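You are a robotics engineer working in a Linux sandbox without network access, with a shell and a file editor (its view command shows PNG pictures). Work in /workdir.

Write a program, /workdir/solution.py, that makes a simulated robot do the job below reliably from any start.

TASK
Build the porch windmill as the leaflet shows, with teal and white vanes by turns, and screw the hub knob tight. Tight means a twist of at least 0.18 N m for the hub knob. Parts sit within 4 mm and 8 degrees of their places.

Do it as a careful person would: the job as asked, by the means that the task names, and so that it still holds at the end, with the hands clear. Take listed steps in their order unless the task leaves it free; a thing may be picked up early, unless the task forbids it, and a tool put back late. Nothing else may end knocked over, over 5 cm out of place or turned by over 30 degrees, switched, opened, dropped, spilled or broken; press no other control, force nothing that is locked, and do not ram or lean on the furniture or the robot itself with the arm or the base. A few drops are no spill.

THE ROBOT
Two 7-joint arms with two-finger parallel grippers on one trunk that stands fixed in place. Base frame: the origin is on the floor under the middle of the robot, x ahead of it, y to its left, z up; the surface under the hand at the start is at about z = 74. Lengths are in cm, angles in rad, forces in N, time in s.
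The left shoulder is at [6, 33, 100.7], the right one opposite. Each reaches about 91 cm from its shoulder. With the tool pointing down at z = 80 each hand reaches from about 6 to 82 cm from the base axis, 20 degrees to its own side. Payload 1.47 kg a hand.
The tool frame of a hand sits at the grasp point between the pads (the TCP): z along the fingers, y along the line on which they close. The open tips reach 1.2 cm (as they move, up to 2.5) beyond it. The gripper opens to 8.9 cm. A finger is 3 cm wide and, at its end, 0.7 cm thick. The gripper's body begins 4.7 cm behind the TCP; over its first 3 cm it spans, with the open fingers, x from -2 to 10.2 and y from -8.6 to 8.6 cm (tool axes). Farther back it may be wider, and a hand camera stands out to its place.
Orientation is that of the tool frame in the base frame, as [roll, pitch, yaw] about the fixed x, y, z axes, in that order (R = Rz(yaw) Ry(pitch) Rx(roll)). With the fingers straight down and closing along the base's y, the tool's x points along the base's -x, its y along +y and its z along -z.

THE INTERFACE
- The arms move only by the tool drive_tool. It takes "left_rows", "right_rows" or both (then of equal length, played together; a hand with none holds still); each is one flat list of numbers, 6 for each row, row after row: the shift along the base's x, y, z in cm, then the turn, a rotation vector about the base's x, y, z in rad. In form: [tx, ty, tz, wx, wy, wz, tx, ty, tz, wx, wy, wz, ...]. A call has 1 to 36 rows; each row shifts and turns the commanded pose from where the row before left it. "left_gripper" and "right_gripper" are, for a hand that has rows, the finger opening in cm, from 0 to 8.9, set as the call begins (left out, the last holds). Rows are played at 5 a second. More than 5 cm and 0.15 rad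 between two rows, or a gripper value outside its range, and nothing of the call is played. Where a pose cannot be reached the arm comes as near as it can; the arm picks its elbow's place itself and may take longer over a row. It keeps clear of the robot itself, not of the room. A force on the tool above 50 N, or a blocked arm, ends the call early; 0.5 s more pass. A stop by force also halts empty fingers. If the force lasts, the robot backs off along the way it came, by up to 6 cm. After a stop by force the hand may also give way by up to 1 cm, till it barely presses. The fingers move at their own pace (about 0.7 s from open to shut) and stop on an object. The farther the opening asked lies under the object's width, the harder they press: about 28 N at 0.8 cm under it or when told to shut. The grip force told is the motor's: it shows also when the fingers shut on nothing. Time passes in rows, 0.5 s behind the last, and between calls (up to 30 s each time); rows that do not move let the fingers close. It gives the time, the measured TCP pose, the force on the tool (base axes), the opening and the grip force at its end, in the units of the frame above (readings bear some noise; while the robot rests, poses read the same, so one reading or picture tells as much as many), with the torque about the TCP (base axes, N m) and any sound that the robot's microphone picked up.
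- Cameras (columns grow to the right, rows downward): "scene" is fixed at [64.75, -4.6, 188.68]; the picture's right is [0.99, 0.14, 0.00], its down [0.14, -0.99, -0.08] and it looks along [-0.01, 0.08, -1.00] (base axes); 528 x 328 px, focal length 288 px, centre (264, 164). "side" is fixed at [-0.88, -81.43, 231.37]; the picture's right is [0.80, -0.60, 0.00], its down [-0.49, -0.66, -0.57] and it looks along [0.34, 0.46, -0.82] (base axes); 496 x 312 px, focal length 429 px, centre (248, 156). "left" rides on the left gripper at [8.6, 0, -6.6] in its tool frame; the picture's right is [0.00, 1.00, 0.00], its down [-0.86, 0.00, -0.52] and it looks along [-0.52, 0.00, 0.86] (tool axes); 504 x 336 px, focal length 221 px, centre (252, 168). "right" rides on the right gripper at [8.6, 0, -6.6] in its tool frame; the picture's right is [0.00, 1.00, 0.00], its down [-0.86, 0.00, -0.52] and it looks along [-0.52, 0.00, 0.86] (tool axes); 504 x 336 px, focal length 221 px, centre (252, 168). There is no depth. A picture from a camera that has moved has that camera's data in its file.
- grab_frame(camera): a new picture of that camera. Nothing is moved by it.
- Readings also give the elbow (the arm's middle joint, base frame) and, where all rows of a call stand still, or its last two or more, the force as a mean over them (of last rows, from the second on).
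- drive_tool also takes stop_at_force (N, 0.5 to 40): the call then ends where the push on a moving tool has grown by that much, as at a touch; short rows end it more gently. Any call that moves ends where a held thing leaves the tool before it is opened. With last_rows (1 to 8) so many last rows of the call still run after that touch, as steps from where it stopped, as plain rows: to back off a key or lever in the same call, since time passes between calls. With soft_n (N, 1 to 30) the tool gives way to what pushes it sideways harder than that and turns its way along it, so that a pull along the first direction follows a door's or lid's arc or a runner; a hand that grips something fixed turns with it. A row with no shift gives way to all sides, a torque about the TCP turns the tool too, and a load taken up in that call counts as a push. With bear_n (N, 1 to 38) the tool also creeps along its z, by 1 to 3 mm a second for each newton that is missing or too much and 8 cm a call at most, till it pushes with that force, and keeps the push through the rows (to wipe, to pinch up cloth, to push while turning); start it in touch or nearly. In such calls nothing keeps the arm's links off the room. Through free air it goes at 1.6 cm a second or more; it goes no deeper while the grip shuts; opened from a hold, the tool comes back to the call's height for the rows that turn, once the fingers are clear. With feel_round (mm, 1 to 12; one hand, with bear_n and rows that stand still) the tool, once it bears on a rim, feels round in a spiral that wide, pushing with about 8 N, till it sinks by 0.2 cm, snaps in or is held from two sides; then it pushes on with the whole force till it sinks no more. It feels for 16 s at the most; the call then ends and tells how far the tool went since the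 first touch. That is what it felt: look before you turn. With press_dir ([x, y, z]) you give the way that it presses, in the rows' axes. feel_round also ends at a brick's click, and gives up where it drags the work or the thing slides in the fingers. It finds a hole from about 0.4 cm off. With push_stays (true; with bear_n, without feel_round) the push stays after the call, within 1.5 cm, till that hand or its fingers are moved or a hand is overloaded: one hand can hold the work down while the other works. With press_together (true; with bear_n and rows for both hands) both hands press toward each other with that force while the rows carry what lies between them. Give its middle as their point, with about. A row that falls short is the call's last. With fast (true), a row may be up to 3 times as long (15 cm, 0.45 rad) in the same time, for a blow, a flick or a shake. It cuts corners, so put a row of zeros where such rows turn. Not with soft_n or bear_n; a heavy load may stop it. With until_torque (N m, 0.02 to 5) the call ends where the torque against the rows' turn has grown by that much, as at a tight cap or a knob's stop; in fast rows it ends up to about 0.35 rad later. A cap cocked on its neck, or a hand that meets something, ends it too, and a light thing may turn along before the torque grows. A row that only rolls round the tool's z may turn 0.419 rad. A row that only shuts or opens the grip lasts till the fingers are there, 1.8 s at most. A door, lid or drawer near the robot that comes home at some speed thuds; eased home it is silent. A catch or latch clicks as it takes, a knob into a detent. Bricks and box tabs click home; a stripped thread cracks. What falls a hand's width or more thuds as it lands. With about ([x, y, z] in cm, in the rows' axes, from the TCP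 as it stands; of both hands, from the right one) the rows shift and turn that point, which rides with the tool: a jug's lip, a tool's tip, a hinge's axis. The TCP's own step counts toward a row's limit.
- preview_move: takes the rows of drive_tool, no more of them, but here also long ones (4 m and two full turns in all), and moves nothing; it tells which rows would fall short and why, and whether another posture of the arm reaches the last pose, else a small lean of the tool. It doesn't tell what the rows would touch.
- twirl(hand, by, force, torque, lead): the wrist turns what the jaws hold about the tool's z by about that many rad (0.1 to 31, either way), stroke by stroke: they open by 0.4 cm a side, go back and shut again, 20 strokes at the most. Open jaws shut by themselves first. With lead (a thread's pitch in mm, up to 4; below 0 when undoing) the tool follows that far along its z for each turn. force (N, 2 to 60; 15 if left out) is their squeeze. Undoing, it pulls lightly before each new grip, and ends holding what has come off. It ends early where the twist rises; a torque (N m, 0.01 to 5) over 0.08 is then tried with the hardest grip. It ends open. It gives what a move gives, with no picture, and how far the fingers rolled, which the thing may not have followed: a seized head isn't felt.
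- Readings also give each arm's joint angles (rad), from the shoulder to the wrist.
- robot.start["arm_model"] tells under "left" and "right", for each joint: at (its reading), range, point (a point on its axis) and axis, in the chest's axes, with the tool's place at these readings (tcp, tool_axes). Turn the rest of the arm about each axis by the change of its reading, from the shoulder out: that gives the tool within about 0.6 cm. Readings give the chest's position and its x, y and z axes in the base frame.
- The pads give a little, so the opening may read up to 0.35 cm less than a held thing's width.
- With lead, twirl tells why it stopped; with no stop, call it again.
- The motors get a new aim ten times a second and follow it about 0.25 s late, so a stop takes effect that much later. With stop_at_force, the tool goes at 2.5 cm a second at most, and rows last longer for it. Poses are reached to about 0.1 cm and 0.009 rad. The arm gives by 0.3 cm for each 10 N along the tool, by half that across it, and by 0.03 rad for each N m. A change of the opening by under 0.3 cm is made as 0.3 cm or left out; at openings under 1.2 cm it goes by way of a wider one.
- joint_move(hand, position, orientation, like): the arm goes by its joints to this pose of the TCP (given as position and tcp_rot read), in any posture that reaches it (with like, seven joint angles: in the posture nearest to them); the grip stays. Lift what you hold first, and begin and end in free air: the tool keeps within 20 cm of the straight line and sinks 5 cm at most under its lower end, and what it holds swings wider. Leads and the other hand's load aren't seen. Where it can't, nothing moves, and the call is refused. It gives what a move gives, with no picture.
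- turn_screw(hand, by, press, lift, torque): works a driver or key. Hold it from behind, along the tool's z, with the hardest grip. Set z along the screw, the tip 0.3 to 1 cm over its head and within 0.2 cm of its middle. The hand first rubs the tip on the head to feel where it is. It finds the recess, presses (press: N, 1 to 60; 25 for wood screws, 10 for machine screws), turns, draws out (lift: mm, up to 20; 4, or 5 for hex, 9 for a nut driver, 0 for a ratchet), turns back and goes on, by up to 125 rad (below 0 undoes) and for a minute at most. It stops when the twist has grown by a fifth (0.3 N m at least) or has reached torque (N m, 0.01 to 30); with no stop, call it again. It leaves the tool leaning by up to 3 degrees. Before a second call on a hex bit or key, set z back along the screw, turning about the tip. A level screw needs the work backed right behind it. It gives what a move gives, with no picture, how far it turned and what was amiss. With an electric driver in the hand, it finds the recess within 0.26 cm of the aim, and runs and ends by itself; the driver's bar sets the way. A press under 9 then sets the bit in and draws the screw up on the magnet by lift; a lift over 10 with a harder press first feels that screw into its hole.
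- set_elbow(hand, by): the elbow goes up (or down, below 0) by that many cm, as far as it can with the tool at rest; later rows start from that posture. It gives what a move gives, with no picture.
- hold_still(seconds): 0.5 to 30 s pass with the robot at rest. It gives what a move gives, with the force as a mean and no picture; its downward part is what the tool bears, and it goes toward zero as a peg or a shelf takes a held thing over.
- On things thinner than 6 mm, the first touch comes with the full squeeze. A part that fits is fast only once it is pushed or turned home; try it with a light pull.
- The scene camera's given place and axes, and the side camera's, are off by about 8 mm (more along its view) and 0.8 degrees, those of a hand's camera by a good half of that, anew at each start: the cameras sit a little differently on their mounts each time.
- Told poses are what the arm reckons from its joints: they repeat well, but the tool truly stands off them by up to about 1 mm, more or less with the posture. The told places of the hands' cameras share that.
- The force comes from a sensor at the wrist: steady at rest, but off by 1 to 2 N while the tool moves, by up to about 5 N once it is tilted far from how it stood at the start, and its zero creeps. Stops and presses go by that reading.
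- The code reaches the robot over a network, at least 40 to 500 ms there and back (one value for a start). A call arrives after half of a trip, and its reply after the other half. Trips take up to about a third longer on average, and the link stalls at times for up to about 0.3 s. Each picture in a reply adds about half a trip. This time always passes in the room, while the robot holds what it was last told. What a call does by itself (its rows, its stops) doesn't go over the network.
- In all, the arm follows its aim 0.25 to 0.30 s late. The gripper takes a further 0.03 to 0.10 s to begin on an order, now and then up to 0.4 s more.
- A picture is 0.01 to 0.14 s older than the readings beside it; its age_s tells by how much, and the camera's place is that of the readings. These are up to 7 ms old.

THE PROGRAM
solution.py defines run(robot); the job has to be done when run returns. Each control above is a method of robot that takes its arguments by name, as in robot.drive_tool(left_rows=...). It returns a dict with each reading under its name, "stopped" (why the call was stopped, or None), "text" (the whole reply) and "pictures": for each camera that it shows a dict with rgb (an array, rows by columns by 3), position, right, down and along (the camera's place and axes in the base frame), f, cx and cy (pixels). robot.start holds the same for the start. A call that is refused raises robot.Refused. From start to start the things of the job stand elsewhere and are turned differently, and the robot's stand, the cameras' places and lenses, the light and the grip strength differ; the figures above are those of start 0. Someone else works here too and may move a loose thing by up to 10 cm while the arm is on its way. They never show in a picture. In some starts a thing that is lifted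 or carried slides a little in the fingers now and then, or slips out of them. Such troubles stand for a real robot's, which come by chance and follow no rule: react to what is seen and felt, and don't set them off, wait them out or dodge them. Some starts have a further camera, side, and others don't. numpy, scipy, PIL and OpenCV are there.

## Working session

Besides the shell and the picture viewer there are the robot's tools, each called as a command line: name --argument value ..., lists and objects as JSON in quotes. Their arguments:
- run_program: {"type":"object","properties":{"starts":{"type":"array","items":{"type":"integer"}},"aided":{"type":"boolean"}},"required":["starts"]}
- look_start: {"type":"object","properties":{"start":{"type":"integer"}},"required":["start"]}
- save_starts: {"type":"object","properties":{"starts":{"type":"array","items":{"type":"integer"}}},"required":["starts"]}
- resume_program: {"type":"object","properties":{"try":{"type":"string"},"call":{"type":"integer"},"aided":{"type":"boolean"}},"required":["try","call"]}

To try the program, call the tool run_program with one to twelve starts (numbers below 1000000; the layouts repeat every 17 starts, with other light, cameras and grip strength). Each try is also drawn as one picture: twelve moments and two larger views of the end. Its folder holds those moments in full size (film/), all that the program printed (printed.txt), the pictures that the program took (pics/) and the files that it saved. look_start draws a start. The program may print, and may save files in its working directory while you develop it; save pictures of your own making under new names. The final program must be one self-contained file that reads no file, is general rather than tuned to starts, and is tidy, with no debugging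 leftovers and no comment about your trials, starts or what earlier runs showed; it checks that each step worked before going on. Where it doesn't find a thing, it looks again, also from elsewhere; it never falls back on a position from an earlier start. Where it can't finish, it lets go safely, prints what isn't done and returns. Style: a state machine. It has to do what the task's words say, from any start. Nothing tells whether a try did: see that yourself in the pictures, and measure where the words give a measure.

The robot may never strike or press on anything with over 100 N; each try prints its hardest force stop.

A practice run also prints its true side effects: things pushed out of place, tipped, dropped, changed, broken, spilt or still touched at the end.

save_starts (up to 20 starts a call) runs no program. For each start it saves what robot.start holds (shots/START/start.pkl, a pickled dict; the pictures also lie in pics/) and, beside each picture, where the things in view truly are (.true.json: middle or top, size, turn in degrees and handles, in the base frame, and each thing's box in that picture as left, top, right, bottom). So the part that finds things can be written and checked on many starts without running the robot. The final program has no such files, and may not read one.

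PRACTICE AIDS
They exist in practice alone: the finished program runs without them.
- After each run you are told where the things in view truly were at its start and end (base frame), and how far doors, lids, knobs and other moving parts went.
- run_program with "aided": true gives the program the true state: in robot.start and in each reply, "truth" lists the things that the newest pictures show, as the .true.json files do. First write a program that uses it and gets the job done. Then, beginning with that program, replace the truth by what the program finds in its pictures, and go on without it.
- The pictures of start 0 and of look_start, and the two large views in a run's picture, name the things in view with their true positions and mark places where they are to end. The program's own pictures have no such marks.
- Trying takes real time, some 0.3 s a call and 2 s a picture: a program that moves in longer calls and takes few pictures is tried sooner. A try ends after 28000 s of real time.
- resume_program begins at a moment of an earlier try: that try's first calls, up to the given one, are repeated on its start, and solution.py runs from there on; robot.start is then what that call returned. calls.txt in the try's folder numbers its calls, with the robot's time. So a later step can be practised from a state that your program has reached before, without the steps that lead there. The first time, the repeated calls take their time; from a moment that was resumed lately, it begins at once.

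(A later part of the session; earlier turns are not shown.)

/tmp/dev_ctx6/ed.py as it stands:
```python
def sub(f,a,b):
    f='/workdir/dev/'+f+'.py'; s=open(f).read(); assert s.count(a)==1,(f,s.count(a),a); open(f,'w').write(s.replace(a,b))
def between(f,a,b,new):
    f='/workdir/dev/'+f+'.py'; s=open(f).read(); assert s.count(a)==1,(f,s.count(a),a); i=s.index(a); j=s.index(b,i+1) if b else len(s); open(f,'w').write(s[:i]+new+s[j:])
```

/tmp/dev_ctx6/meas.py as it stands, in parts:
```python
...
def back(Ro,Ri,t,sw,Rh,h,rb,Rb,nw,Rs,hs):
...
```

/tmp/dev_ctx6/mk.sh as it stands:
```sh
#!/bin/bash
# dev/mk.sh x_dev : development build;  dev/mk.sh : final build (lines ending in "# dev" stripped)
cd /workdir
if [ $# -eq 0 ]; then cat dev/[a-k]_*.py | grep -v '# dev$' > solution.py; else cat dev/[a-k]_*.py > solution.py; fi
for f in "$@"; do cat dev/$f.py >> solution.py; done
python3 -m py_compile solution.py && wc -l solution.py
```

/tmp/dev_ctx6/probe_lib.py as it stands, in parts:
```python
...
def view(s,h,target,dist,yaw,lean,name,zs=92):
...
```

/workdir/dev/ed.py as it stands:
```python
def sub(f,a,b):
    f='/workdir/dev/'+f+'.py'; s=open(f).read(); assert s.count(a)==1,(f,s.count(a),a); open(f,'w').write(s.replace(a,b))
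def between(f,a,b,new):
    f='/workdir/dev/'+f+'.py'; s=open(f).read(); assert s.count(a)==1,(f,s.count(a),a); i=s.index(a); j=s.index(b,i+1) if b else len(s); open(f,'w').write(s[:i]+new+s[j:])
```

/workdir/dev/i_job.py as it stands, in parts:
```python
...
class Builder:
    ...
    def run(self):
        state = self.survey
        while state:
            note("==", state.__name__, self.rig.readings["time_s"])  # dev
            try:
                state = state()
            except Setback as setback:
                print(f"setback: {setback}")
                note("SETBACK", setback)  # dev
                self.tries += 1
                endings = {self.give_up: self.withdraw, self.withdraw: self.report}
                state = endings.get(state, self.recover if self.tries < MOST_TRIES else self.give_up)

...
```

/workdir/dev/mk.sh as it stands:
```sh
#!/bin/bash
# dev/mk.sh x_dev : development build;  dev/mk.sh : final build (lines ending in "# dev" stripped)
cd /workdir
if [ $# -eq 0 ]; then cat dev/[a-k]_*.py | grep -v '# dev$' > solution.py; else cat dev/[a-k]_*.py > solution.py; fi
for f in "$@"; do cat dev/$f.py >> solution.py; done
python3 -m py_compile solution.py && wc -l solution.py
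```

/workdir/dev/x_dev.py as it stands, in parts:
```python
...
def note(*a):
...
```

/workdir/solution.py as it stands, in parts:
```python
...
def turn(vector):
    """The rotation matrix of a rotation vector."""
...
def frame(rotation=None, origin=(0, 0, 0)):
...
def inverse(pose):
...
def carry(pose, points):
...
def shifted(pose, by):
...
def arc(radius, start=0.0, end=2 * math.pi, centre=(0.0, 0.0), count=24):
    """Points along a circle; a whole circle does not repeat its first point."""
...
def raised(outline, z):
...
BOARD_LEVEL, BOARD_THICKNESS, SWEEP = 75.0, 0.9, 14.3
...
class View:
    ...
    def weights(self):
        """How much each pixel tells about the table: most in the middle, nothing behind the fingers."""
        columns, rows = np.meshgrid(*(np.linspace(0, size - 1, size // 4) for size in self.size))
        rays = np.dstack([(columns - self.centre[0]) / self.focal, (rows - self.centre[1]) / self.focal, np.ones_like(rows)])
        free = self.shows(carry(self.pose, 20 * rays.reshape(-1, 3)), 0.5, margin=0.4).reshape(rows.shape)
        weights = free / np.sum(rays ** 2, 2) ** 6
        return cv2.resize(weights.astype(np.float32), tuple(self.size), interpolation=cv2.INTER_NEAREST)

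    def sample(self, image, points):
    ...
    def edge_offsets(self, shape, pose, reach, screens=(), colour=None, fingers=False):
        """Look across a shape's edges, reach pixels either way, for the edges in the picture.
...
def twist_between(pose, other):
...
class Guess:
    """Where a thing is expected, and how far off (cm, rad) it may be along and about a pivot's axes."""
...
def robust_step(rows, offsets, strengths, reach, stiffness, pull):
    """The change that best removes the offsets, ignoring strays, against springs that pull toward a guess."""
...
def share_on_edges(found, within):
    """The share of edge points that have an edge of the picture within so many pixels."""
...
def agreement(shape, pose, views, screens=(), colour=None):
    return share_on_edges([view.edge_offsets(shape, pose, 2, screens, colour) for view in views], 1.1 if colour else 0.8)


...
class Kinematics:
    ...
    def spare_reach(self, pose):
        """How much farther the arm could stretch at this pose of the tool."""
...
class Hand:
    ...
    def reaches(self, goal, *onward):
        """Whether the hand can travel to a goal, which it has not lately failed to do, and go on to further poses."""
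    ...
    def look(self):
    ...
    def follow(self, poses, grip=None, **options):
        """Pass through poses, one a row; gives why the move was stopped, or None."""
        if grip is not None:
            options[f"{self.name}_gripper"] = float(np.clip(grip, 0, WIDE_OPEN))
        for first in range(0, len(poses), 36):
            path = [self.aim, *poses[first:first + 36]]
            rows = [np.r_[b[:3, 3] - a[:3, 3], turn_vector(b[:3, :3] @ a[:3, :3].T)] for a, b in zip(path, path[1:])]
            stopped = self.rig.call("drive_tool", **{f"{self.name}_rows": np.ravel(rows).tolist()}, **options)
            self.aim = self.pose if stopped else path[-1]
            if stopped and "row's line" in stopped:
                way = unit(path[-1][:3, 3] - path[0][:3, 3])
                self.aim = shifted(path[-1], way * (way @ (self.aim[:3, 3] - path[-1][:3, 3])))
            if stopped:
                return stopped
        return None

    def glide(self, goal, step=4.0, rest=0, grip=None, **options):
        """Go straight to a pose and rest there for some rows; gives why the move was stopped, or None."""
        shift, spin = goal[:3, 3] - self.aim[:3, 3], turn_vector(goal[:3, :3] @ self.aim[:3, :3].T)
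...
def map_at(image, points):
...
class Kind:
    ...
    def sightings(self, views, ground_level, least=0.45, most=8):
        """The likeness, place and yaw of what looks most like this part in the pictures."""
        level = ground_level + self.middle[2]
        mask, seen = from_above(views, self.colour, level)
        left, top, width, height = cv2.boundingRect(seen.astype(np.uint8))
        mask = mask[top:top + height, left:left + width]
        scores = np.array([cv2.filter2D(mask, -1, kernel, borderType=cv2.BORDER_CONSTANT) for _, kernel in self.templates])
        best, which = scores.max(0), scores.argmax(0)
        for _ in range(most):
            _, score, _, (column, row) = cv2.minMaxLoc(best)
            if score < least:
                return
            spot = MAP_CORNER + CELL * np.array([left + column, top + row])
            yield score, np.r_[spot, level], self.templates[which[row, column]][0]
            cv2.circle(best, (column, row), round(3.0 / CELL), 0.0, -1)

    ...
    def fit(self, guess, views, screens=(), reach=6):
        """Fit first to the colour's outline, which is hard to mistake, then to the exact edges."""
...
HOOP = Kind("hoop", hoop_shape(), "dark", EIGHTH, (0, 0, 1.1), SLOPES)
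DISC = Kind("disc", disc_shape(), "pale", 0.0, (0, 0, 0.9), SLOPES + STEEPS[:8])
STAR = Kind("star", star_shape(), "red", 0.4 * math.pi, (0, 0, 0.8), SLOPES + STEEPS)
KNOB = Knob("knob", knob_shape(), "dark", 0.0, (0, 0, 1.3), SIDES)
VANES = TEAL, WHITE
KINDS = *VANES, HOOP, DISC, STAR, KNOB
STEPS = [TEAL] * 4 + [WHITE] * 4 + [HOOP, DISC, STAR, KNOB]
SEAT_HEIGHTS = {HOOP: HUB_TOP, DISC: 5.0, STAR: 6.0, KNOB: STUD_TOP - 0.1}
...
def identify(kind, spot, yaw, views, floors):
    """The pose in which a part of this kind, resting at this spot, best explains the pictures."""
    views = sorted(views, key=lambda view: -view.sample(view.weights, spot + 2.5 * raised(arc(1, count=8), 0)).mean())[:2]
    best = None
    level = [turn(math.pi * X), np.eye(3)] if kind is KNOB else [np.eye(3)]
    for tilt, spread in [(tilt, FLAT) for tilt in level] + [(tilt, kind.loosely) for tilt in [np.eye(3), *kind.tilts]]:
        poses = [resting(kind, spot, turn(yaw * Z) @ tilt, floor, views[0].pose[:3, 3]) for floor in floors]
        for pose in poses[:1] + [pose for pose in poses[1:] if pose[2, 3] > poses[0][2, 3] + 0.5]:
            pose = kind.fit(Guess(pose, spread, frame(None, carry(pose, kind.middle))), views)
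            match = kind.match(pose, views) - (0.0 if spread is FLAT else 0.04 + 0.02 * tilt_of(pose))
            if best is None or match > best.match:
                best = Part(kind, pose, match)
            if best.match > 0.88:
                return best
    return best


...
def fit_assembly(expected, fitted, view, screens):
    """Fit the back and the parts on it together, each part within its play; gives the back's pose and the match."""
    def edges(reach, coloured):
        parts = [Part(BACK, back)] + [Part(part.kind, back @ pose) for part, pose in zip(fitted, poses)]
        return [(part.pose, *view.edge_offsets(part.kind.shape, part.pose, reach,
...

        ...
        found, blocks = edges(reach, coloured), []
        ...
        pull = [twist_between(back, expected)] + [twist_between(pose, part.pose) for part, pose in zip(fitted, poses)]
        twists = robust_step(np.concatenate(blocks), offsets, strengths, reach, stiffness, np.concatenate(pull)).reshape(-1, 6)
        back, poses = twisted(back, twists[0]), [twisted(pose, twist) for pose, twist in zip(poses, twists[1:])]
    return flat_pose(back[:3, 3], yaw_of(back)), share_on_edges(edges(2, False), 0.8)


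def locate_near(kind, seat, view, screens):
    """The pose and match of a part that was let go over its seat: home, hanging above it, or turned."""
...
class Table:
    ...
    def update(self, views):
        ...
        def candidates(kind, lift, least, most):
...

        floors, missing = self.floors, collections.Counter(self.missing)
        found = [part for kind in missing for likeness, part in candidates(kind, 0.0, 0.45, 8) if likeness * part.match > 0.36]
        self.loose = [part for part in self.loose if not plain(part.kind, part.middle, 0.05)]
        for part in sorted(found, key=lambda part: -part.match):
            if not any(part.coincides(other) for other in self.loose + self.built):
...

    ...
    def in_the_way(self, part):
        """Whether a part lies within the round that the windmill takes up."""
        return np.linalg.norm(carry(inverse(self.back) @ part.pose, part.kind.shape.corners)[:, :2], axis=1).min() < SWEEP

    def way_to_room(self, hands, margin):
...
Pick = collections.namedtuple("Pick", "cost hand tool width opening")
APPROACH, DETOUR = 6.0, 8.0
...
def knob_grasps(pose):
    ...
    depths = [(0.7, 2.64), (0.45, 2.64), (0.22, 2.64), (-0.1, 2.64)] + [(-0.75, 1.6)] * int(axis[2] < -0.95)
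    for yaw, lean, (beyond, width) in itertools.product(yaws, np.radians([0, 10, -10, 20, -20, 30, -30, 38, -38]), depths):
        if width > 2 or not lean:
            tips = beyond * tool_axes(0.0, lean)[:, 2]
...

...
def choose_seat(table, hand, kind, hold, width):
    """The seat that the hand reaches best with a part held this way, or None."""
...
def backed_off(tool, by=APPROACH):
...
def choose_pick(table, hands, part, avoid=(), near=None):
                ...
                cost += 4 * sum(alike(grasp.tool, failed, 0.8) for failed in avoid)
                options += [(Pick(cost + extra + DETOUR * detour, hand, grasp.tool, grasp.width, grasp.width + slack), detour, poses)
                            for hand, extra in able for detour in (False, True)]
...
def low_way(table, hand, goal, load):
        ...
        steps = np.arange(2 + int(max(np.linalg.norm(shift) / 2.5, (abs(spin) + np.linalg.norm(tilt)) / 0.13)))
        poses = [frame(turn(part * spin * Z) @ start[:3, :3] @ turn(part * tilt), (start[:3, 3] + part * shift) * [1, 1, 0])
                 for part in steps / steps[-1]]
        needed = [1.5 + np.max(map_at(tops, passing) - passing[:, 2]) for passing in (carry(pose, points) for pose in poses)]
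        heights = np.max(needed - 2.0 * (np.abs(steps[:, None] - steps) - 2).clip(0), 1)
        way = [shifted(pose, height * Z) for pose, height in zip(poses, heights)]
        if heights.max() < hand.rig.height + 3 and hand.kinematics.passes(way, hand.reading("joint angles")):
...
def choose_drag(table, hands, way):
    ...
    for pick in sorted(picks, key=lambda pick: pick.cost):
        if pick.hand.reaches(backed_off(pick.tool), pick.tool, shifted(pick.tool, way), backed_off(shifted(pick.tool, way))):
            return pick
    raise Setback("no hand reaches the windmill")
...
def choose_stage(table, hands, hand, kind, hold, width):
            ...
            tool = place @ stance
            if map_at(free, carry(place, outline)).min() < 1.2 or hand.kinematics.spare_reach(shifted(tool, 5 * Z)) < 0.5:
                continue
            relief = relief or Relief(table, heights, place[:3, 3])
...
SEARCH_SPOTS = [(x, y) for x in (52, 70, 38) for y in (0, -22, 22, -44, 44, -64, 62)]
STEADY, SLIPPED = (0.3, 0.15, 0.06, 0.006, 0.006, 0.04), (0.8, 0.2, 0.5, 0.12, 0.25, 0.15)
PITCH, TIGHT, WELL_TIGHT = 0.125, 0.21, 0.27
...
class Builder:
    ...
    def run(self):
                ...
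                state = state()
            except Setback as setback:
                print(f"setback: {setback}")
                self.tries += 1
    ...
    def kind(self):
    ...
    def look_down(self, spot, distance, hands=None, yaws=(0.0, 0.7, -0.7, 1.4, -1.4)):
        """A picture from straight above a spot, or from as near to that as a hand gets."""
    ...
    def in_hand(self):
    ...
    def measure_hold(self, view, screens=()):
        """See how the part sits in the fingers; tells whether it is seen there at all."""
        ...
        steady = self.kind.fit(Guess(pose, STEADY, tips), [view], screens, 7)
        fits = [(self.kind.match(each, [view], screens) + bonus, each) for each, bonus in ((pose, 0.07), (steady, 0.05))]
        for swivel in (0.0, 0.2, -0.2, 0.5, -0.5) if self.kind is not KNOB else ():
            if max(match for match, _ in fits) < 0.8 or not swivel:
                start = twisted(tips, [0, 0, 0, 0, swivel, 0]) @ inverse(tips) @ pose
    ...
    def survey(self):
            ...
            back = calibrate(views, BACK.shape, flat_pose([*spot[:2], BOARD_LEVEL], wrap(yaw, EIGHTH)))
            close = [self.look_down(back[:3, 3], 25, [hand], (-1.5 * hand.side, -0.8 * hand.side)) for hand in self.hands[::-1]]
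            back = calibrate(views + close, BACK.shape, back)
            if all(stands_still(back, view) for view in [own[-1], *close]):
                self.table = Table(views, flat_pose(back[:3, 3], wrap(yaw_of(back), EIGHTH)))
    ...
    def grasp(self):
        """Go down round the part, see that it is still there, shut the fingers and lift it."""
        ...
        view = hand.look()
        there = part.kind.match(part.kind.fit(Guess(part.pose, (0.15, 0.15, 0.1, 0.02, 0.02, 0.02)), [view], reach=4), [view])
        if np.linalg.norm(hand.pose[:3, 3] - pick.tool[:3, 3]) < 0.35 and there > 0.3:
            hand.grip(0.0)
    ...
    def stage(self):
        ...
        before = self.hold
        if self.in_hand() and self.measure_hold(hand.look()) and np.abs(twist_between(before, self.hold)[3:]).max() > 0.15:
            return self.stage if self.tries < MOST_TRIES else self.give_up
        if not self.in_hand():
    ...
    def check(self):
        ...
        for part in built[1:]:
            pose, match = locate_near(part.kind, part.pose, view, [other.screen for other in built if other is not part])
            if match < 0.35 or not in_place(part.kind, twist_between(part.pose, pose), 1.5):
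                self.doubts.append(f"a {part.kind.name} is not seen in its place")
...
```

```bash
cd /workdir && cp -r dev /tmp/dev_ctx7
python3 - <<'E'
import sys; sys.path.insert(0,'/workdir/dev')
from ed import sub, between
sub('f_find','KINDS = *VANES, HOOP, DISC, STAR, KNOB\n','')
sub('c_view','''        rays = np.dstack([(columns - self.centre[0]) / self.focal, (rows - self.centre[1]) / self.focal, np.ones_like(rows)])
''','''        rays = np.dstack([(np.dstack([columns, rows]) - self.centre) / self.focal, np.ones_like(rows)])
''')
sub('c_view','''    return share_on_edges([view.edge_offsets(shape, pose, 2, screens, colour) for view in views], 1.1 if colour else 0.8)
''','''    found = [view.edge_offsets(shape, pose, 2, screens, colour) for view in views]
    return share_on_edges(found, 1.1 if colour else 0.8)
''')
sub('f_find','''        scores = np.array([cv2.filter2D(mask, -1, kernel, borderType=cv2.BORDER_CONSTANT) for _, kernel in self.templates])
''','''        scores = np.array([cv2.filter2D(mask, -1, kernel, borderType=cv2.BORDER_CONSTANT)
                           for _, kernel in self.templates])
''')
sub('f_find','''    views = sorted(views, key=lambda view: -view.sample(view.weights, spot + 2.5 * raised(arc(1, count=8), 0)).mean())[:2]
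''','''    ring = spot + raised(arc(2.5, count=8), 0)
    views = sorted(views, key=lambda view: -view.sample(view.weights, ring).mean())[:2]
''')
sub('f_find','''        twists = robust_step(np.concatenate(blocks), offsets, strengths, reach, stiffness, np.concatenate(pull)).reshape(-1, 6)
''','''        step = robust_step(np.concatenate(blocks), offsets, strengths, reach, stiffness, np.concatenate(pull))
        twists = step.reshape(-1, 6)
''')
sub('g_table','''        found = [part for kind in missing for likeness, part in candidates(kind, 0.0, 0.45, 8) if likeness * part.match > 0.36]
''','''        found = [part for kind in missing for likeness, part in candidates(kind, 0.0, 0.45, 8)
                 if likeness * part.match > 0.36]
''')
sub('g_table','''        return np.linalg.norm(carry(inverse(self.back) @ part.pose, part.kind.shape.corners)[:, :2], axis=1).min() < SWEEP
''','''        corners = carry(inverse(self.back) @ part.pose, part.kind.shape.corners)
        return np.linalg.norm(corners[:, :2], axis=1).min() < SWEEP
''')
sub('h_plan','''    for yaw, lean, (beyond, width) in itertools.product(yaws, np.radians([0, 10, -10, 20, -20, 30, -30, 38, -38]), depths):
''','''    leans = np.radians([0, 10, -10, 20, -20, 30, -30, 38, -38])
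    for yaw, lean, (beyond, width) in itertools.product(yaws, leans, depths):
''')
between('h_plan','''                options += [(Pick(cost + extra''','''    return None


def low_way''','''                for (hand, extra), detour in itertools.product(able, (False, True)):
                    pick = Pick(cost + extra + DETOUR * detour, hand, grasp.tool, grasp.width, grasp.width + slack)
                    options.append((pick, detour, poses))
    for pick, detour, poses in sorted(options, key=lambda option: option[0].cost):
        hold = inverse(pick.tool) @ part.pose
        leads_on = detour or choose_seat(table, pick.hand, part.kind, hold, pick.width) is not None
        if leads_on and pick.hand.reaches(*poses):
            return pick
''')
between('h_plan','''        poses = [frame(turn(part * spin * Z) @ start''','''        heights = np.max(needed''','''        poses = [frame(turn(part * spin * Z) @ start[:3, :3] @ turn(part * tilt),
                       (start[:3, 3] + part * shift) * [1, 1, 0]) for part in steps / steps[-1]]
        passing = [carry(pose, points) for pose in poses]
        needed = [1.5 + np.max(map_at(tops, cloud) - cloud[:, 2]) for cloud in passing]
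''')
sub('h_plan','''        if pick.hand.reaches(backed_off(pick.tool), pick.tool, shifted(pick.tool, way), backed_off(shifted(pick.tool, way))):
''','''        end = shifted(pick.tool, way)
        if pick.hand.reaches(backed_off(pick.tool), pick.tool, end, backed_off(end)):
''')
sub('h_plan','''            if map_at(free, carry(place, outline)).min() < 1.2 or hand.kinematics.spare_reach(shifted(tool, 5 * Z)) < 0.5:
''','''            cramped = map_at(free, carry(place, outline)).min() < 1.2
            if cramped or hand.kinematics.spare_reach(shifted(tool, 5 * Z)) < 0.5:
''')
sub('i_job','''        fits = [(self.kind.match(each, [view], screens) + bonus, each) for each, bonus in ((pose, 0.07), (steady, 0.05))]
''','''        fits = [(self.kind.match(each, [view], screens) + bonus, each)
                for each, bonus in ((pose, 0.07), (steady, 0.05))]
''')
sub('i_job','''            close = [self.look_down(back[:3, 3], 25, [hand], (-1.5 * hand.side, -0.8 * hand.side)) for hand in self.hands[::-1]]
''','''            close = [self.look_down(back[:3, 3], 25, [hand], (-1.5 * hand.side, -0.8 * hand.side))
                     for hand in self.hands[::-1]]
''')
sub('i_job','''        there = part.kind.match(part.kind.fit(Guess(part.pose, (0.15, 0.15, 0.1, 0.02, 0.02, 0.02)), [view], reach=4), [view])
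''','''        there = part.kind.match(part.kind.fit(Guess(part.pose, UNMOVED), [view], reach=4), [view])
''')
sub('i_job','''STEADY, SLIPPED = (''','''UNMOVED = 0.15, 0.15, 0.1, 0.02, 0.02, 0.02
STEADY, SLIPPED = (''')
sub('i_job','''        if self.in_hand() and self.measure_hold(hand.look()) and np.abs(twist_between(before, self.hold)[3:]).max() > 0.15:
''','''        seen = self.in_hand() and self.measure_hold(hand.look())
        if seen and np.abs(twist_between(before, self.hold)[3:]).max() > 0.15:
''')
sub('i_job','''            pose, match = locate_near(part.kind, part.pose, view, [other.screen for other in built if other is not part])
''','''            others = [other.screen for other in built if other is not part]
            pose, match = locate_near(part.kind, part.pose, view, others)
''')
sub('i_job','''            except Setback as setback:
''','''            except (Setback, ValueError, cv2.error) as setback:
''')
sub('i_job','''                note("SETBACK", setback)  # dev
''','''                note("SETBACK", setback, "" if isinstance(setback, Setback) else traceback.format_exc())  # dev
''')
E
dev/mk.sh; awk 'length>120 {print FNR": "$0}' solution.py; dev/mk.sh x_dev; cat dev/lg.sh
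```

```text
1992 solution.py
2079 solution.py
#!/bin/bash
# dev/lg.sh RUN : the unusual events of each start
for d in /workdir/runs/$1_start*; do echo "--- $(basename $d)"; grep -E '!!|SETBACK|LOST|== (stage|search|press|shift|ease|give_up)|staged|not there|slide|bad width|^tighten|^check|way None|^pull|Traceback' $d/out.txt | cut -c1-${2:-150}; grep '^lowered' $d/out.txt | grep -vE '\] 0 ' | cut -c1-200; done
```

run_program --starts '[119,120,121,122,123,124,125,126,127,128,129,130]'

```text
start 119: the program ran to its end; ended at 774 s after 512 calls; force stops 0; side effects: none; picture: runs/030_start119/film.png
truly, at the start (base frame, cm): windmill back middle [63.5, 2.1, 78.7], turned -90.0 degrees; windmill vane middle [55.6, 22.1, 76.3], turned 0.0 degrees; windmill vane middle [73.3, 20.5, 76.3], turned -31.0 degrees; windmill vane middle [55.7, 31.8, 76.3], turned 0.0 degrees; windmill vane middle [71.7, 31.7, 76.3], turned 0.0 degrees; windmill vane middle [55.7, 41.5, 76.3], turned 0.0 degrees; windmill vane middle [75.9, 44.4, 76.3], turned 12.0 degrees; windmill vane middle [51.3, -19.3, 76.3], turned -90.0 degrees; windmill vane middle [49.2, -39.8, 76.3], turned -65.0 degrees; spoked hoop middle [69.5, -23.0, 76.1], turned -90.0 degrees; hub disc middle [80.0, -37.5, 75.4], turned 176.0 degrees; barn star middle [67.3, -38.9, 75.3], turned 88.0 degrees; hub knob middle [58.1, -39.4, 76.0], turned 28.0 degrees; project board middle [63.5, 2.1, 74.4], turned -90.0 degrees
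truly, at the end (base frame, cm): windmill back middle [63.4, 2.0, 78.7], turned -90.0 degrees; windmill vane middle [63.4, -6.1, 77.1], turned -90.0 degrees; windmill vane middle [69.1, 7.7, 77.1], turned 46.0 degrees; windmill vane middle [69.2, -3.7, 77.1], turned -45.0 degrees; windmill vane middle [63.4, 10.1, 77.1], turned 90.0 degrees; windmill vane middle [71.6, 2.2, 77.1], turned 2.0 degrees; windmill vane middle [55.4, 2.0, 77.1], turned 180.0 degrees; windmill vane middle [57.8, -3.8, 77.1], turned -134.0 degrees; windmill vane middle [57.6, 7.7, 77.1], turned 135.0 degrees; spoked hoop middle [63.4, 1.9, 78.7], turned -90.0 degrees; hub disc middle [63.4, 2.0, 80.4], turned -161.0 degrees; barn star middle [63.2, 1.9, 81.3], turned 126.0 degrees; hub knob middle [63.4, 2.0, 82.9], turned 155.0 degrees; yellow t-shirt middle [56.7, -57.9, 77.4], its own corners (two of the hem, then the upper outer ends) [[66.4, -54.7, 74.3], [57.1, -54.4, 74.1], [49.8, -50.7, 74.4], [60.1, -67.4, 74.1]], the middle of its top edge [47.2, -62.0, 75.1], 23% lying open
setback: the left hand did not get to its goal: stopped in row 5 (left hand): the held thing left the tool; the commanded pose is now the measured one
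the windmill is built; the knob took 0.27 N m

start 120: the program ran to its end; ended at 889 s after 537 calls; force stops 0; side effects: none; picture: runs/030_start120/film.png
truly, at the start (base frame, cm): windmill back middle [63.0, -8.0, 78.7], turned -90.0 degrees; windmill vane middle [55.0, 12.0, 76.3], turned 0.0 degrees; windmill vane middle [71.0, 12.0, 76.3], turned 0.0 degrees; windmill vane middle [55.0, 21.7, 76.3], turned 0.0 degrees; windmill vane middle [71.0, 21.7, 76.3], turned 0.0 degrees; windmill vane middle [55.0, 31.4, 76.3], turned 0.0 degrees; windmill vane middle [71.7, 33.6, 76.3], turned -52.0 degrees; windmill vane middle [51.0, -29.5, 76.3], turned -90.0 degrees; windmill vane middle [49.0, -48.6, 76.3], turned 156.0 degrees; spoked hoop middle [69.2, -33.0, 76.1], turned -90.0 degrees; hub disc middle [77.3, -47.9, 75.4], turned 37.0 degrees; barn star middle [64.0, -52.2, 75.3], turned -2.0 degrees; hub knob middle [59.0, -46.5, 76.0], turned -90.0 degrees; project board middle [63.0, -8.0, 74.4], turned -90.0 degrees
truly, at the end (base frame, cm): windmill back middle [63.1, -8.0, 78.7], turned -91.0 degrees; windmill vane middle [55.0, -7.8, 77.1], turned 178.0 degrees; windmill vane middle [57.4, -2.2, 77.1], turned 134.0 degrees; windmill vane middle [57.2, -13.5, 77.1], turned -137.0 degrees; windmill vane middle [71.2, -8.2, 77.1], turned -2.0 degrees; windmill vane middle [63.3, 0.0, 77.1], turned 89.0 degrees; windmill vane middle [63.0, -16.0, 77.1], turned -91.0 degrees; windmill vane middle [68.7, -13.9, 77.1], turned -46.0 degrees; windmill vane middle [69.0, -2.5, 77.1], turned 43.0 degrees; spoked hoop middle [63.1, -8.0, 78.7], turned -92.0 degrees; hub disc middle [63.0, -8.0, 80.4], turned 80.0 degrees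; barn star middle [63.1, -7.7, 81.3], turned -20.0 degrees; hub knob middle [63.1, -8.0, 82.9], turned 39.0 degrees; yellow t-shirt middle [56.7, -67.9, 77.4], its own corners (two of the hem, then the upper outer ends) [[66.4, -64.7, 74.3], [57.2, -64.4, 74.1], [49.8, -60.7, 74.4], [60.1, -77.4, 74.1]], the middle of its top edge [47.2, -72.0, 75.1], 23% lying open
setback: the left hand did not get to its goal: stopped in row 8 (left hand): the held thing left the tool; the commanded pose is now the measured one
the windmill is built; the knob took 0.27 N m

start 121: the program ran to its end; ended at 721 s after 490 calls; force stops 0; side effects: none; picture: runs/030_start121/film.png
truly, at the start (base frame, cm): windmill back middle [61.0, 1.9, 78.7], turned -88.0 degrees; windmill vane middle [52.3, 21.6, 76.3], turned 2.0 degrees; windmill vane middle [69.6, 21.2, 76.3], turned -22.0 degrees; windmill vane middle [52.0, 31.3, 76.3], turned 2.0 degrees; windmill vane middle [68.0, 31.9, 76.3], turned 2.0 degrees; windmill vane middle [51.6, 41.0, 76.3], turned 2.0 degrees; windmill vane middle [70.6, 45.4, 76.3], turned -131.0 degrees; windmill vane middle [49.8, -20.0, 76.3], turned -88.0 degrees; windmill vane middle [48.3, -34.5, 76.3], turned -25.0 degrees; spoked hoop middle [68.1, -22.9, 76.1], turned -88.0 degrees; hub disc middle [80.1, -37.7, 75.4], turned -43.0 degrees; barn star middle [66.2, -37.7, 75.3], turned -88.0 degrees; hub knob middle [58.3, -36.7, 76.0], turned -88.0 degrees; project board middle [61.0, 1.9, 74.4], turned -88.0 degrees
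truly, at the end (base frame, cm): windmill back middle [61.0, 1.9, 78.7], turned -87.0 degrees; windmill vane middle [61.2, -6.3, 77.1], turned -89.0 degrees; windmill vane middle [55.1, 7.4, 77.1], turned 136.0 degrees; windmill vane middle [67.0, -3.7, 77.1], turned -43.0 degrees; windmill vane middle [60.3, 9.9, 77.1], turned 96.0 degrees; windmill vane middle [69.0, 2.5, 77.1], turned 6.0 degrees; windmill vane middle [52.9, 1.7, 77.1], turned 180.0 degrees; windmill vane middle [55.3, -4.0, 77.1], turned -136.0 degrees; windmill vane middle [66.3, 8.0, 77.1], turned 50.0 degrees; spoked hoop middle [60.9, 1.9, 78.7], turned -87.0 degrees; hub disc middle [60.9, 1.9, 80.4], turned -15.0 degrees; barn star middle [61.0, 2.2, 81.3], turned -17.0 degrees; hub knob middle [61.0, 1.9, 82.9], turned 44.0 degrees; yellow t-shirt middle [56.7, -57.9, 77.4], its own corners (two of the hem, then the upper outer ends) [[66.4, -54.7, 74.3], [57.1, -54.4, 74.1], [49.8, -50.7, 74.4], [60.1, -67.4, 74.1]], the middle of its top edge [47.2, -62.0, 75.1], 23% lying open
the windmill is built; the knob took 0.29 N m

start 122: the program ran to its end; ended at 723 s after 497 calls; force stops 0; side effects: none; picture: runs/030_start122/film.png
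truly, at the start (base frame, cm): windmill back middle [62.4, -1.4, 78.7], turned -88.0 degrees; windmill vane middle [53.8, 18.4, 76.3], turned 2.0 degrees; windmill vane middle [69.8, 18.8, 76.3], turned 2.0 degrees; windmill vane middle [53.5, 28.0, 76.3], turned 2.0 degrees; windmill vane middle [69.5, 28.5, 76.3], turned 2.0 degrees; windmill vane middle [53.2, 37.7, 76.3], turned 2.0 degrees; windmill vane middle [70.6, 41.2, 76.3], turned -85.0 degrees; windmill vane middle [47.9, -27.3, 76.3], turned 157.0 degrees; windmill vane middle [44.9, -41.3, 76.1], turned 42.0 degrees; spoked hoop middle [69.4, -26.2, 76.1], turned -88.0 degrees; hub disc middle [76.4, -40.5, 75.4], turned -88.0 degrees; barn star middle [67.1, -43.6, 75.3], turned -110.0 degrees; hub knob middle [67.7, -52.3, 75.1], turned -106.0 degrees; project board middle [62.4, -1.4, 74.4], turned -88.0 degrees
truly, at the end (base frame, cm): windmill back middle [62.4, -1.4, 78.7], turned -89.0 degrees; windmill vane middle [62.6, -9.4, 77.1], turned -89.0 degrees; windmill vane middle [56.8, -7.2, 77.1], turned -133.0 degrees; windmill vane middle [68.1, -7.0, 77.1], turned -44.0 degrees; windmill vane middle [62.2, 6.7, 77.1], turned 92.0 degrees; windmill vane middle [70.5, -1.2, 77.1], turned 2.0 degrees; windmill vane middle [54.3, -1.5, 77.1], turned -179.0 degrees; windmill vane middle [56.5, 4.2, 77.1], turned 136.0 degrees; windmill vane middle [67.9, 4.5, 77.1], turned 46.0 degrees; spoked hoop middle [62.4, -1.3, 78.7], turned -89.0 degrees; hub disc middle [62.4, -1.4, 80.4], turned -65.0 degrees; barn star middle [62.6, -1.3, 81.3], turned -89.0 degrees; hub knob middle [62.4, -1.4, 82.9], turned 34.0 degrees; yellow t-shirt middle [56.7, -62.9, 77.4], its own corners (two of the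 hem, then the upper outer ends) [[66.4, -59.7, 74.3], [57.1, -59.4, 74.1], [49.8, -55.7, 74.4], [60.1, -72.4, 74.1]], the middle of its top edge [47.2, -67.0, 75.1], 23% lying open
setback: the left hand did not get to its goal: stopped in row 3 (left hand): the held thing left the tool; the commanded pose is now the measured one
the windmill is built; the knob took 0.28 N m

start 123: the program ran to its end; ended at 939 s after 632 calls; force stops 0; side effects: none; picture: runs/030_start123/film.png
truly, at the start (base frame, cm): windmill back middle [68.0, -8.0, 78.7], turned -90.0 degrees; windmill vane middle [60.0, 12.0, 76.3], turned 0.0 degrees; windmill vane middle [76.0, 12.0, 76.3], turned 0.0 degrees; windmill vane middle [60.0, 21.7, 76.3], turned 0.0 degrees; windmill vane middle [82.6, 21.8, 76.3], turned -164.0 degrees; windmill vane middle [60.0, 31.4, 76.3], turned 0.0 degrees; windmill vane middle [76.0, 31.4, 76.3], turned 0.0 degrees; windmill vane middle [56.0, -29.5, 76.3], turned -90.0 degrees; windmill vane middle [56.0, -44.5, 76.3], turned -90.0 degrees; spoked hoop middle [74.2, -33.0, 76.1], turned -90.0 degrees; hub disc middle [81.2, -50.5, 75.4], turned 56.0 degrees; barn star middle [71.1, -52.3, 75.3], turned -89.0 degrees; hub knob middle [64.0, -51.6, 76.0], turned -64.0 degrees; project board middle [68.0, -8.0, 74.4], turned -90.0 degrees
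truly, at the end (base frame, cm): windmill back middle [67.8, -7.9, 78.7], turned -90.0 degrees; windmill vane middle [67.7, 0.3, 77.1], turned 92.0 degrees; windmill vane middle [73.4, -2.0, 77.1], turned 48.0 degrees; windmill vane middle [62.1, -2.1, 77.1], turned 136.0 degrees; windmill vane middle [67.6, -16.0, 77.1], turned -93.0 degrees; windmill vane middle [59.7, -7.8, 77.1], turned 179.0 degrees; windmill vane middle [76.0, -7.8, 77.1], turned 1.0 degrees; windmill vane middle [62.0, -13.5, 77.1], turned -136.0 degrees; windmill vane middle [73.4, -13.8, 77.1], turned -48.0 degrees; spoked hoop middle [67.8, -7.8, 78.7], turned -46.0 degrees; hub disc middle [67.8, -7.8, 80.4], turned 101.0 degrees; barn star middle [68.1, -7.8, 81.3], turned -90.0 degrees; hub knob middle [67.8, -7.9, 82.9], turned 73.0 degrees; yellow t-shirt middle [61.7, -67.9, 77.4], its own corners (two of the hem, then the upper outer ends) [[71.4, -64.7, 74.3], [62.2, -64.4, 74.1], [54.8, -60.7, 74.4], [65.1, -77.4, 74.1]], the middle of its top edge [52.2, -72.0, 75.1], 23% lying open
the windmill is built; the knob took 0.29 N m

start 124: the program ran to its end; ended at 860 s after 562 calls; force stops 0; side effects: none; picture: runs/030_start124/film.png
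truly, at the start (base frame, cm): windmill back middle [66.8, 1.7, 78.7], turned -89.0 degrees; windmill vane middle [58.4, 21.5, 76.3], turned 1.0 degrees; windmill vane middle [74.4, 21.8, 76.3], turned 1.0 degrees; windmill vane middle [58.2, 31.2, 76.3], turned 1.0 degrees; windmill vane middle [74.2, 31.5, 76.3], turned 1.0 degrees; windmill vane middle [58.0, 40.9, 76.3], turned 1.0 degrees; windmill vane middle [80.8, 45.8, 76.3], turned -36.0 degrees; windmill vane middle [55.2, -20.1, 76.3], turned -89.0 degrees; windmill vane middle [48.2, -39.0, 75.9], turned 161.0 degrees; spoked hoop middle [73.5, -23.2, 76.1], turned -89.0 degrees; hub disc middle [82.4, -42.6, 75.3], turned -71.0 degrees; barn star middle [71.2, -39.7, 75.3], turned -178.0 degrees; hub knob middle [63.5, -40.1, 76.0], turned -51.0 degrees; project board middle [66.8, 1.7, 74.4], turned -89.0 degrees
truly, at the end (base frame, cm): windmill back middle [66.8, 1.8, 78.7], turned -88.0 degrees; windmill vane middle [58.7, 1.6, 77.1], turned -179.0 degrees; windmill vane middle [60.9, 7.4, 77.1], turned 137.0 degrees; windmill vane middle [72.4, 7.8, 77.1], turned 48.0 degrees; windmill vane middle [66.9, -6.3, 77.1], turned -90.0 degrees; windmill vane middle [66.5, 10.0, 77.1], turned 92.0 degrees; windmill vane middle [74.9, 2.2, 77.1], turned 3.0 degrees; windmill vane middle [61.2, -4.0, 77.1], turned -135.0 degrees; windmill vane middle [72.8, -3.7, 77.1], turned -43.0 degrees; spoked hoop middle [66.8, 1.8, 78.7], turned -88.0 degrees; hub disc middle [66.9, 1.8, 80.4], turned -31.0 degrees; barn star middle [67.0, 1.5, 81.3], turned -160.0 degrees; hub knob middle [66.8, 1.8, 82.9], turned 74.0 degrees; yellow t-shirt middle [61.7, -57.9, 77.4], its own corners (two of the hem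, then the upper outer ends) [[71.4, -54.7, 74.3], [62.1, -54.4, 74.1], [54.8, -50.7, 74.4], [65.1, -67.4, 74.1]], the middle of its top edge [52.2, -62.0, 75.1], 23% lying open
setback: the right hand did not get to its goal: joint_move was refused: it found no way there; nothing moved
setback: the right hand did not get to its goal: stopped in row 11 (right hand): the held thing left the tool; the commanded pose is now the measured one
the windmill is built; the knob took 0.32 N m

start 125: the program ran to its end; ended at 773 s after 510 calls; force stops 0; side effects: none; picture: runs/030_start125/film.png
truly, at the start (base frame, cm): windmill back middle [63.0, 7.0, 78.7], turned -90.0 degrees; windmill vane middle [55.0, 27.0, 76.3], turned 0.0 degrees; windmill vane middle [71.0, 27.0, 76.3], turned 0.0 degrees; windmill vane middle [55.0, 36.7, 76.3], turned 0.0 degrees; windmill vane middle [71.0, 36.7, 76.3], turned 0.0 degrees; windmill vane middle [55.0, 46.4, 76.3], turned 0.0 degrees; windmill vane middle [71.0, 46.4, 76.3], turned 0.0 degrees; windmill vane middle [51.0, -14.5, 76.3], turned -90.0 degrees; windmill vane middle [50.6, -29.1, 76.3], turned 121.0 degrees; spoked hoop middle [69.2, -18.0, 76.1], turned -90.0 degrees; hub disc middle [79.5, -37.2, 75.3], turned 163.0 degrees; barn star middle [65.3, -35.0, 75.3], turned -2.0 degrees; hub knob middle [59.0, -31.5, 76.0], turned -90.0 degrees; project board middle [63.0, 7.0, 74.4], turned -90.0 degrees
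truly, at the end (base frame, cm): windmill back middle [63.0, 6.9, 78.7], turned -88.0 degrees; windmill vane middle [71.1, 6.9, 77.1], turned -2.0 degrees; windmill vane middle [68.4, 12.9, 77.1], turned 48.0 degrees; windmill vane middle [68.8, 1.2, 77.1], turned -45.0 degrees; windmill vane middle [62.7, 15.0, 77.1], turned 92.0 degrees; windmill vane middle [63.2, -1.1, 77.1], turned -89.0 degrees; windmill vane middle [54.8, 6.7, 77.1], turned -178.0 degrees; windmill vane middle [57.4, 1.0, 77.1], turned -134.0 degrees; windmill vane middle [57.1, 12.5, 77.1], turned 137.0 degrees; spoked hoop middle [62.9, 7.0, 78.7], turned -89.0 degrees; hub disc middle [62.9, 6.9, 80.4], turned 132.0 degrees; barn star middle [62.8, 7.1, 81.3], turned 55.0 degrees; hub knob middle [63.0, 6.9, 82.9], turned 109.0 degrees; yellow t-shirt middle [56.7, -52.9, 77.4], its own corners (two of the hem, then the upper outer ends) [[66.4, -49.7, 74.3], [57.1, -49.4, 74.1], [49.8, -45.7, 74.4], [60.1, -62.4, 74.1]], the middle of its top edge [47.2, -57.0, 75.1], 23% lying open
setback: the right hand did not get to its goal: stopped in row 10 (right hand): the held thing left the tool; the commanded pose is now the measured one
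the windmill is built; the knob took 0.27 N m

start 126: the program ran to its end; ended at 1068 s after 575 calls; force stops 0; side effects: none; picture: runs/030_start126/film.png
truly, at the start (base frame, cm): windmill back middle [62.7, -7.0, 78.7], turned -89.0 degrees; windmill vane middle [54.3, 12.8, 76.3], turned 1.0 degrees; windmill vane middle [70.3, 13.2, 76.3], turned 1.0 degrees; windmill vane middle [54.0, 22.5, 76.3], turned 1.0 degrees; windmill vane middle [70.0, 22.9, 76.3], turned 1.0 degrees; windmill vane middle [53.8, 32.2, 76.3], turned 1.0 degrees; windmill vane middle [72.3, 36.0, 76.3], turned 133.0 degrees; windmill vane middle [51.0, -32.1, 76.3], turned -16.0 degrees; windmill vane middle [45.4, -46.4, 76.1], turned 140.0 degrees; spoked hoop middle [69.5, -31.9, 76.1], turned -89.0 degrees; hub disc middle [78.3, -47.7, 75.4], turned -138.0 degrees; barn star middle [66.8, -51.0, 75.4], turned -56.0 degrees; hub knob middle [60.2, -58.2, 75.3], turned -90.0 degrees; project board middle [62.7, -7.0, 74.4], turned -89.0 degrees
truly, at the end (base frame, cm): windmill back middle [62.8, -7.0, 78.7], turned -88.0 degrees; windmill vane middle [54.7, -7.2, 77.1], turned -178.0 degrees; windmill vane middle [56.9, -1.5, 77.1], turned 137.0 degrees; windmill vane middle [57.3, -12.9, 77.1], turned -133.0 degrees; windmill vane middle [70.9, -6.7, 77.1], turned 2.0 degrees; windmill vane middle [62.6, 1.1, 77.1], turned 91.0 degrees; windmill vane middle [63.0, -15.0, 77.1], turned -88.0 degrees; windmill vane middle [68.4, -1.1, 77.1], turned 47.0 degrees; windmill vane middle [68.7, -12.5, 77.1], turned -43.0 degrees; spoked hoop middle [62.8, -6.9, 78.7], turned -44.0 degrees; hub disc middle [62.8, -7.0, 80.4], turned -98.0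 degrees; barn star middle [63.0, -7.0, 81.3], turned -93.0 degrees; hub knob middle [62.8, -7.0, 82.9], turned 118.0 degrees; yellow t-shirt middle [56.7, -67.9, 77.4], its own corners (two of the hem, then the upper outer ends) [[66.4, -64.6, 74.3], [57.2, -64.4, 74.1], [49.8, -60.7, 74.4], [60.1, -77.4, 74.1]], the middle of its top edge [47.2, -72.0, 75.1], 23% lying open
setback: the right hand did not get to its goal: stopped (right hand): the held thing left the tool; the commanded pose is now the measured one
the windmill is built; the knob took 0.31 N m

start 127: the program ran to its end; ended at 1089 s after 558 calls; force stops 0; side effects: none; picture: runs/030_start127/film.png
truly, at the start (base frame, cm): windmill back middle [63.1, 11.1, 78.7], turned -91.0 degrees; windmill vane middle [55.3, 31.2, 76.3], turned -1.0 degrees; windmill vane middle [71.3, 31.0, 76.3], turned -1.0 degrees; windmill vane middle [55.5, 40.9, 76.3], turned -1.0 degrees; windmill vane middle [71.5, 40.7, 76.3], turned -1.0 degrees; windmill vane middle [55.6, 50.6, 76.3], turned -1.0 degrees; windmill vane middle [71.2, 55.5, 76.2], turned 63.0 degrees; windmill vane middle [50.9, -10.2, 76.3], turned -91.0 degrees; windmill vane middle [47.6, -33.0, 76.2], turned -63.0 degrees; spoked hoop middle [69.0, -13.9, 76.1], turned -91.0 degrees; hub disc middle [78.7, -32.3, 75.4], turned -156.0 degrees; barn star middle [64.5, -32.7, 75.3], turned -173.0 degrees; hub knob middle [58.0, -29.2, 76.0], turned -63.0 degrees; project board middle [63.1, 11.1, 74.4], turned -91.0 degrees
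truly, at the end (base frame, cm): windmill back middle [63.1, 11.0, 78.7], turned -90.0 degrees; windmill vane middle [71.2, 11.0, 77.1], turned 0.0 degrees; windmill vane middle [57.4, 5.3, 77.1], turned -135.0 degrees; windmill vane middle [68.9, 16.7, 77.1], turned 45.0 degrees; windmill vane middle [63.2, 19.1, 77.1], turned 90.0 degrees; windmill vane middle [63.2, 3.0, 77.1], turned -90.0 degrees; windmill vane middle [55.1, 11.1, 77.1], turned 180.0 degrees; windmill vane middle [57.4, 16.8, 77.1], turned 136.0 degrees; windmill vane middle [68.9, 5.3, 77.1], turned -45.0 degrees; spoked hoop middle [63.2, 11.1, 78.7], turned -90.0 degrees; hub disc middle [63.2, 11.1, 80.4], turned -114.0 degrees; barn star middle [63.3, 10.8, 81.3], turned -162.0 degrees; hub knob middle [63.1, 11.0, 82.9], turned -113.0 degrees; yellow t-shirt middle [56.7, -47.9, 77.4], its own corners (two of the hem, then the upper outer ends) [[66.4, -44.7, 74.3], [57.1, -44.4, 74.1], [49.8, -40.7, 74.4], [60.1, -57.4, 74.1]], the middle of its top edge [47.2, -52.0, 75.1], 23% lying open
the windmill is built; the knob took 0.28 N m

start 128: the program ran to its end; ended at 843 s after 534 calls; force stops 0; side effects: none; picture: runs/030_start128/film.png
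truly, at the start (base frame, cm): windmill back middle [62.2, 8.1, 78.7], turned -90.0 degrees; windmill vane middle [54.3, 28.2, 76.3], turned 0.0 degrees; windmill vane middle [70.3, 28.1, 76.3], turned 0.0 degrees; windmill vane middle [54.3, 37.9, 76.3], turned 0.0 degrees; windmill vane middle [70.3, 37.8, 76.3], turned 0.0 degrees; windmill vane middle [54.3, 47.6, 76.3], turned 0.0 degrees; windmill vane middle [78.9, 51.7, 76.3], turned -58.0 degrees; windmill vane middle [50.9, -15.8, 76.3], turned 13.0 degrees; windmill vane middle [48.4, -35.1, 76.3], turned -87.0 degrees; spoked hoop middle [68.4, -16.9, 76.1], turned -90.0 degrees; hub disc middle [76.1, -36.3, 75.3], turned 72.0 degrees; barn star middle [65.9, -31.7, 75.3], turned -90.0 degrees; hub knob middle [59.3, -34.4, 76.0], turned 85.0 degrees; project board middle [62.2, 8.1, 74.4], turned -90.0 degrees
truly, at the end (base frame, cm): windmill back middle [62.3, 8.1, 78.7], turned -91.0 degrees; windmill vane middle [70.3, 8.0, 77.1], turned 0.0 degrees; windmill vane middle [56.5, 13.8, 77.1], turned 136.0 degrees; windmill vane middle [68.0, 13.7, 77.1], turned 45.0 degrees; windmill vane middle [62.3, 16.1, 77.1], turned 89.0 degrees; windmill vane middle [62.2, 0.0, 77.1], turned -91.0 degrees; windmill vane middle [54.2, 8.0, 77.1], turned -180.0 degrees; windmill vane middle [67.9, 2.3, 77.1], turned -46.0 degrees; windmill vane middle [56.5, 2.3, 77.1], turned -135.0 degrees; spoked hoop middle [62.3, 8.0, 78.7], turned -91.0 degrees; hub disc middle [62.2, 8.0, 80.4], turned 117.0 degrees; barn star middle [62.5, 8.1, 81.3], turned -91.0 degrees; hub knob middle [62.3, 8.1, 82.9], turned -144.0 degrees; yellow t-shirt middle [56.7, -52.9, 77.4], its own corners (two of the hem, then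 the upper outer ends) [[66.4, -49.7, 74.3], [57.1, -49.4, 74.1], [49.8, -45.7, 74.4], [60.1, -62.5, 74.1]], the middle of its top edge [47.2, -57.0, 75.1], 23% lying open
the windmill is built; the knob took 0.32 N m

start 129: the program ran to its end; ended at 802 s after 540 calls; force stops 0; side effects: none; picture: runs/030_start129/film.png
truly, at the start (base frame, cm): windmill back middle [63.2, 12.0, 78.7], turned -90.0 degrees; windmill vane middle [55.3, 32.0, 76.3], turned 0.0 degrees; windmill vane middle [71.3, 31.9, 76.3], turned 0.0 degrees; windmill vane middle [55.4, 41.7, 76.3], turned 0.0 degrees; windmill vane middle [71.4, 41.6, 76.3], turned 0.0 degrees; windmill vane middle [55.4, 51.4, 76.3], turned 0.0 degrees; windmill vane middle [76.4, 56.8, 75.4], turned -177.0 degrees; windmill vane middle [51.1, -9.4, 76.3], turned -90.0 degrees; windmill vane middle [46.6, -28.9, 76.3], turned -64.0 degrees; spoked hoop middle [69.3, -13.0, 76.1], turned -90.0 degrees; hub disc middle [76.2, -32.9, 75.2], turned 45.0 degrees; barn star middle [66.8, -27.8, 75.3], turned -90.0 degrees; hub knob middle [60.4, -30.8, 76.0], turned -55.0 degrees; project board middle [63.2, 12.0, 74.4], turned -90.0 degrees
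truly, at the end (base frame, cm): windmill back middle [63.1, 12.0, 78.7], turned -90.0 degrees; windmill vane middle [71.2, 12.1, 77.1], turned 0.0 degrees; windmill vane middle [68.8, 17.9, 77.1], turned 46.0 degrees; windmill vane middle [68.9, 6.3, 77.1], turned -45.0 degrees; windmill vane middle [63.1, 20.1, 77.1], turned 90.0 degrees; windmill vane middle [63.2, 4.0, 77.1], turned -89.0 degrees; windmill vane middle [55.0, 12.1, 77.1], turned 180.0 degrees; windmill vane middle [57.4, 17.8, 77.1], turned 134.0 degrees; windmill vane middle [57.5, 6.2, 77.1], turned -133.0 degrees; spoked hoop middle [63.1, 12.0, 78.7], turned -90.0 degrees; hub disc middle [63.1, 12.1, 80.4], turned 92.0 degrees; barn star middle [63.4, 12.0, 81.3], turned -90.0 degrees; hub knob middle [63.1, 12.0, 82.9], turned -111.0 degrees; yellow t-shirt middle [56.7, -47.9, 77.4], its own corners (two of the hem, then the upper outer ends) [[66.4, -44.7, 74.3], [57.1, -44.4, 74.1], [49.8, -40.7, 74.4], [60.1, -57.4, 74.1]], the middle of its top edge [47.2, -52.0, 75.1], 23% lying open
the windmill is built; the knob took 0.32 N m

start 130: the program ran to its end; ended at 711 s after 484 calls; force stops 0; side effects: none; picture: runs/030_start130/film.png
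truly, at the start (base frame, cm): windmill back middle [62.1, 2.8, 78.7], turned -88.0 degrees; windmill vane middle [53.4, 22.5, 76.3], turned 2.0 degrees; windmill vane middle [70.7, 22.2, 76.3], turned 167.0 degrees; windmill vane middle [53.1, 32.2, 76.3], turned 2.0 degrees; windmill vane middle [69.0, 32.8, 76.3], turned 2.0 degrees; windmill vane middle [52.7, 41.9, 76.3], turned 2.0 degrees; windmill vane middle [77.3, 46.5, 76.3], turned -51.0 degrees; windmill vane middle [43.8, -23.9, 76.0], turned -172.0 degrees; windmill vane middle [51.4, -34.1, 76.3], turned -88.0 degrees; spoked hoop middle [69.2, -22.0, 76.1], turned -88.0 degrees; hub disc middle [77.8, -39.7, 75.4], turned -4.0 degrees; barn star middle [65.8, -41.3, 75.3], turned -64.0 degrees; hub knob middle [59.5, -35.8, 76.0], turned -88.0 degrees; project board middle [62.1, 2.8, 74.4], turned -88.0 degrees
truly, at the end (base frame, cm): windmill back middle [62.2, 2.8, 78.7], turned -89.0 degrees; windmill vane middle [62.5, -5.3, 77.1], turned -87.0 degrees; windmill vane middle [67.7, 8.6, 77.1], turned 47.0 degrees; windmill vane middle [68.0, -2.7, 77.1], turned -43.0 degrees; windmill vane middle [62.0, 10.9, 77.1], turned 92.0 degrees; windmill vane middle [70.3, 3.0, 77.1], turned 2.0 degrees; windmill vane middle [54.0, 2.8, 77.1], turned 180.0 degrees; windmill vane middle [56.3, 8.4, 77.1], turned 137.0 degrees; windmill vane middle [56.6, -3.1, 77.1], turned -133.0 degrees; spoked hoop middle [62.2, 2.8, 78.7], turned -89.0 degrees; hub disc middle [62.1, 2.8, 80.4], turned 19.0 degrees; barn star middle [62.3, 3.1, 81.3], turned -18.0 degrees; hub knob middle [62.2, 2.8, 82.9], turned 42.0 degrees; yellow t-shirt middle [56.7, -57.9, 77.4], its own corners (two of the hem, then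 the upper outer ends) [[66.4, -54.7, 74.3], [57.1, -54.4, 74.1], [49.8, -50.7, 74.4], [60.1, -67.4, 74.1]], the middle of its top edge [47.2, -62.0, 75.1], 23% lying open
the windmill is built; the knob took 0.30 N m
```

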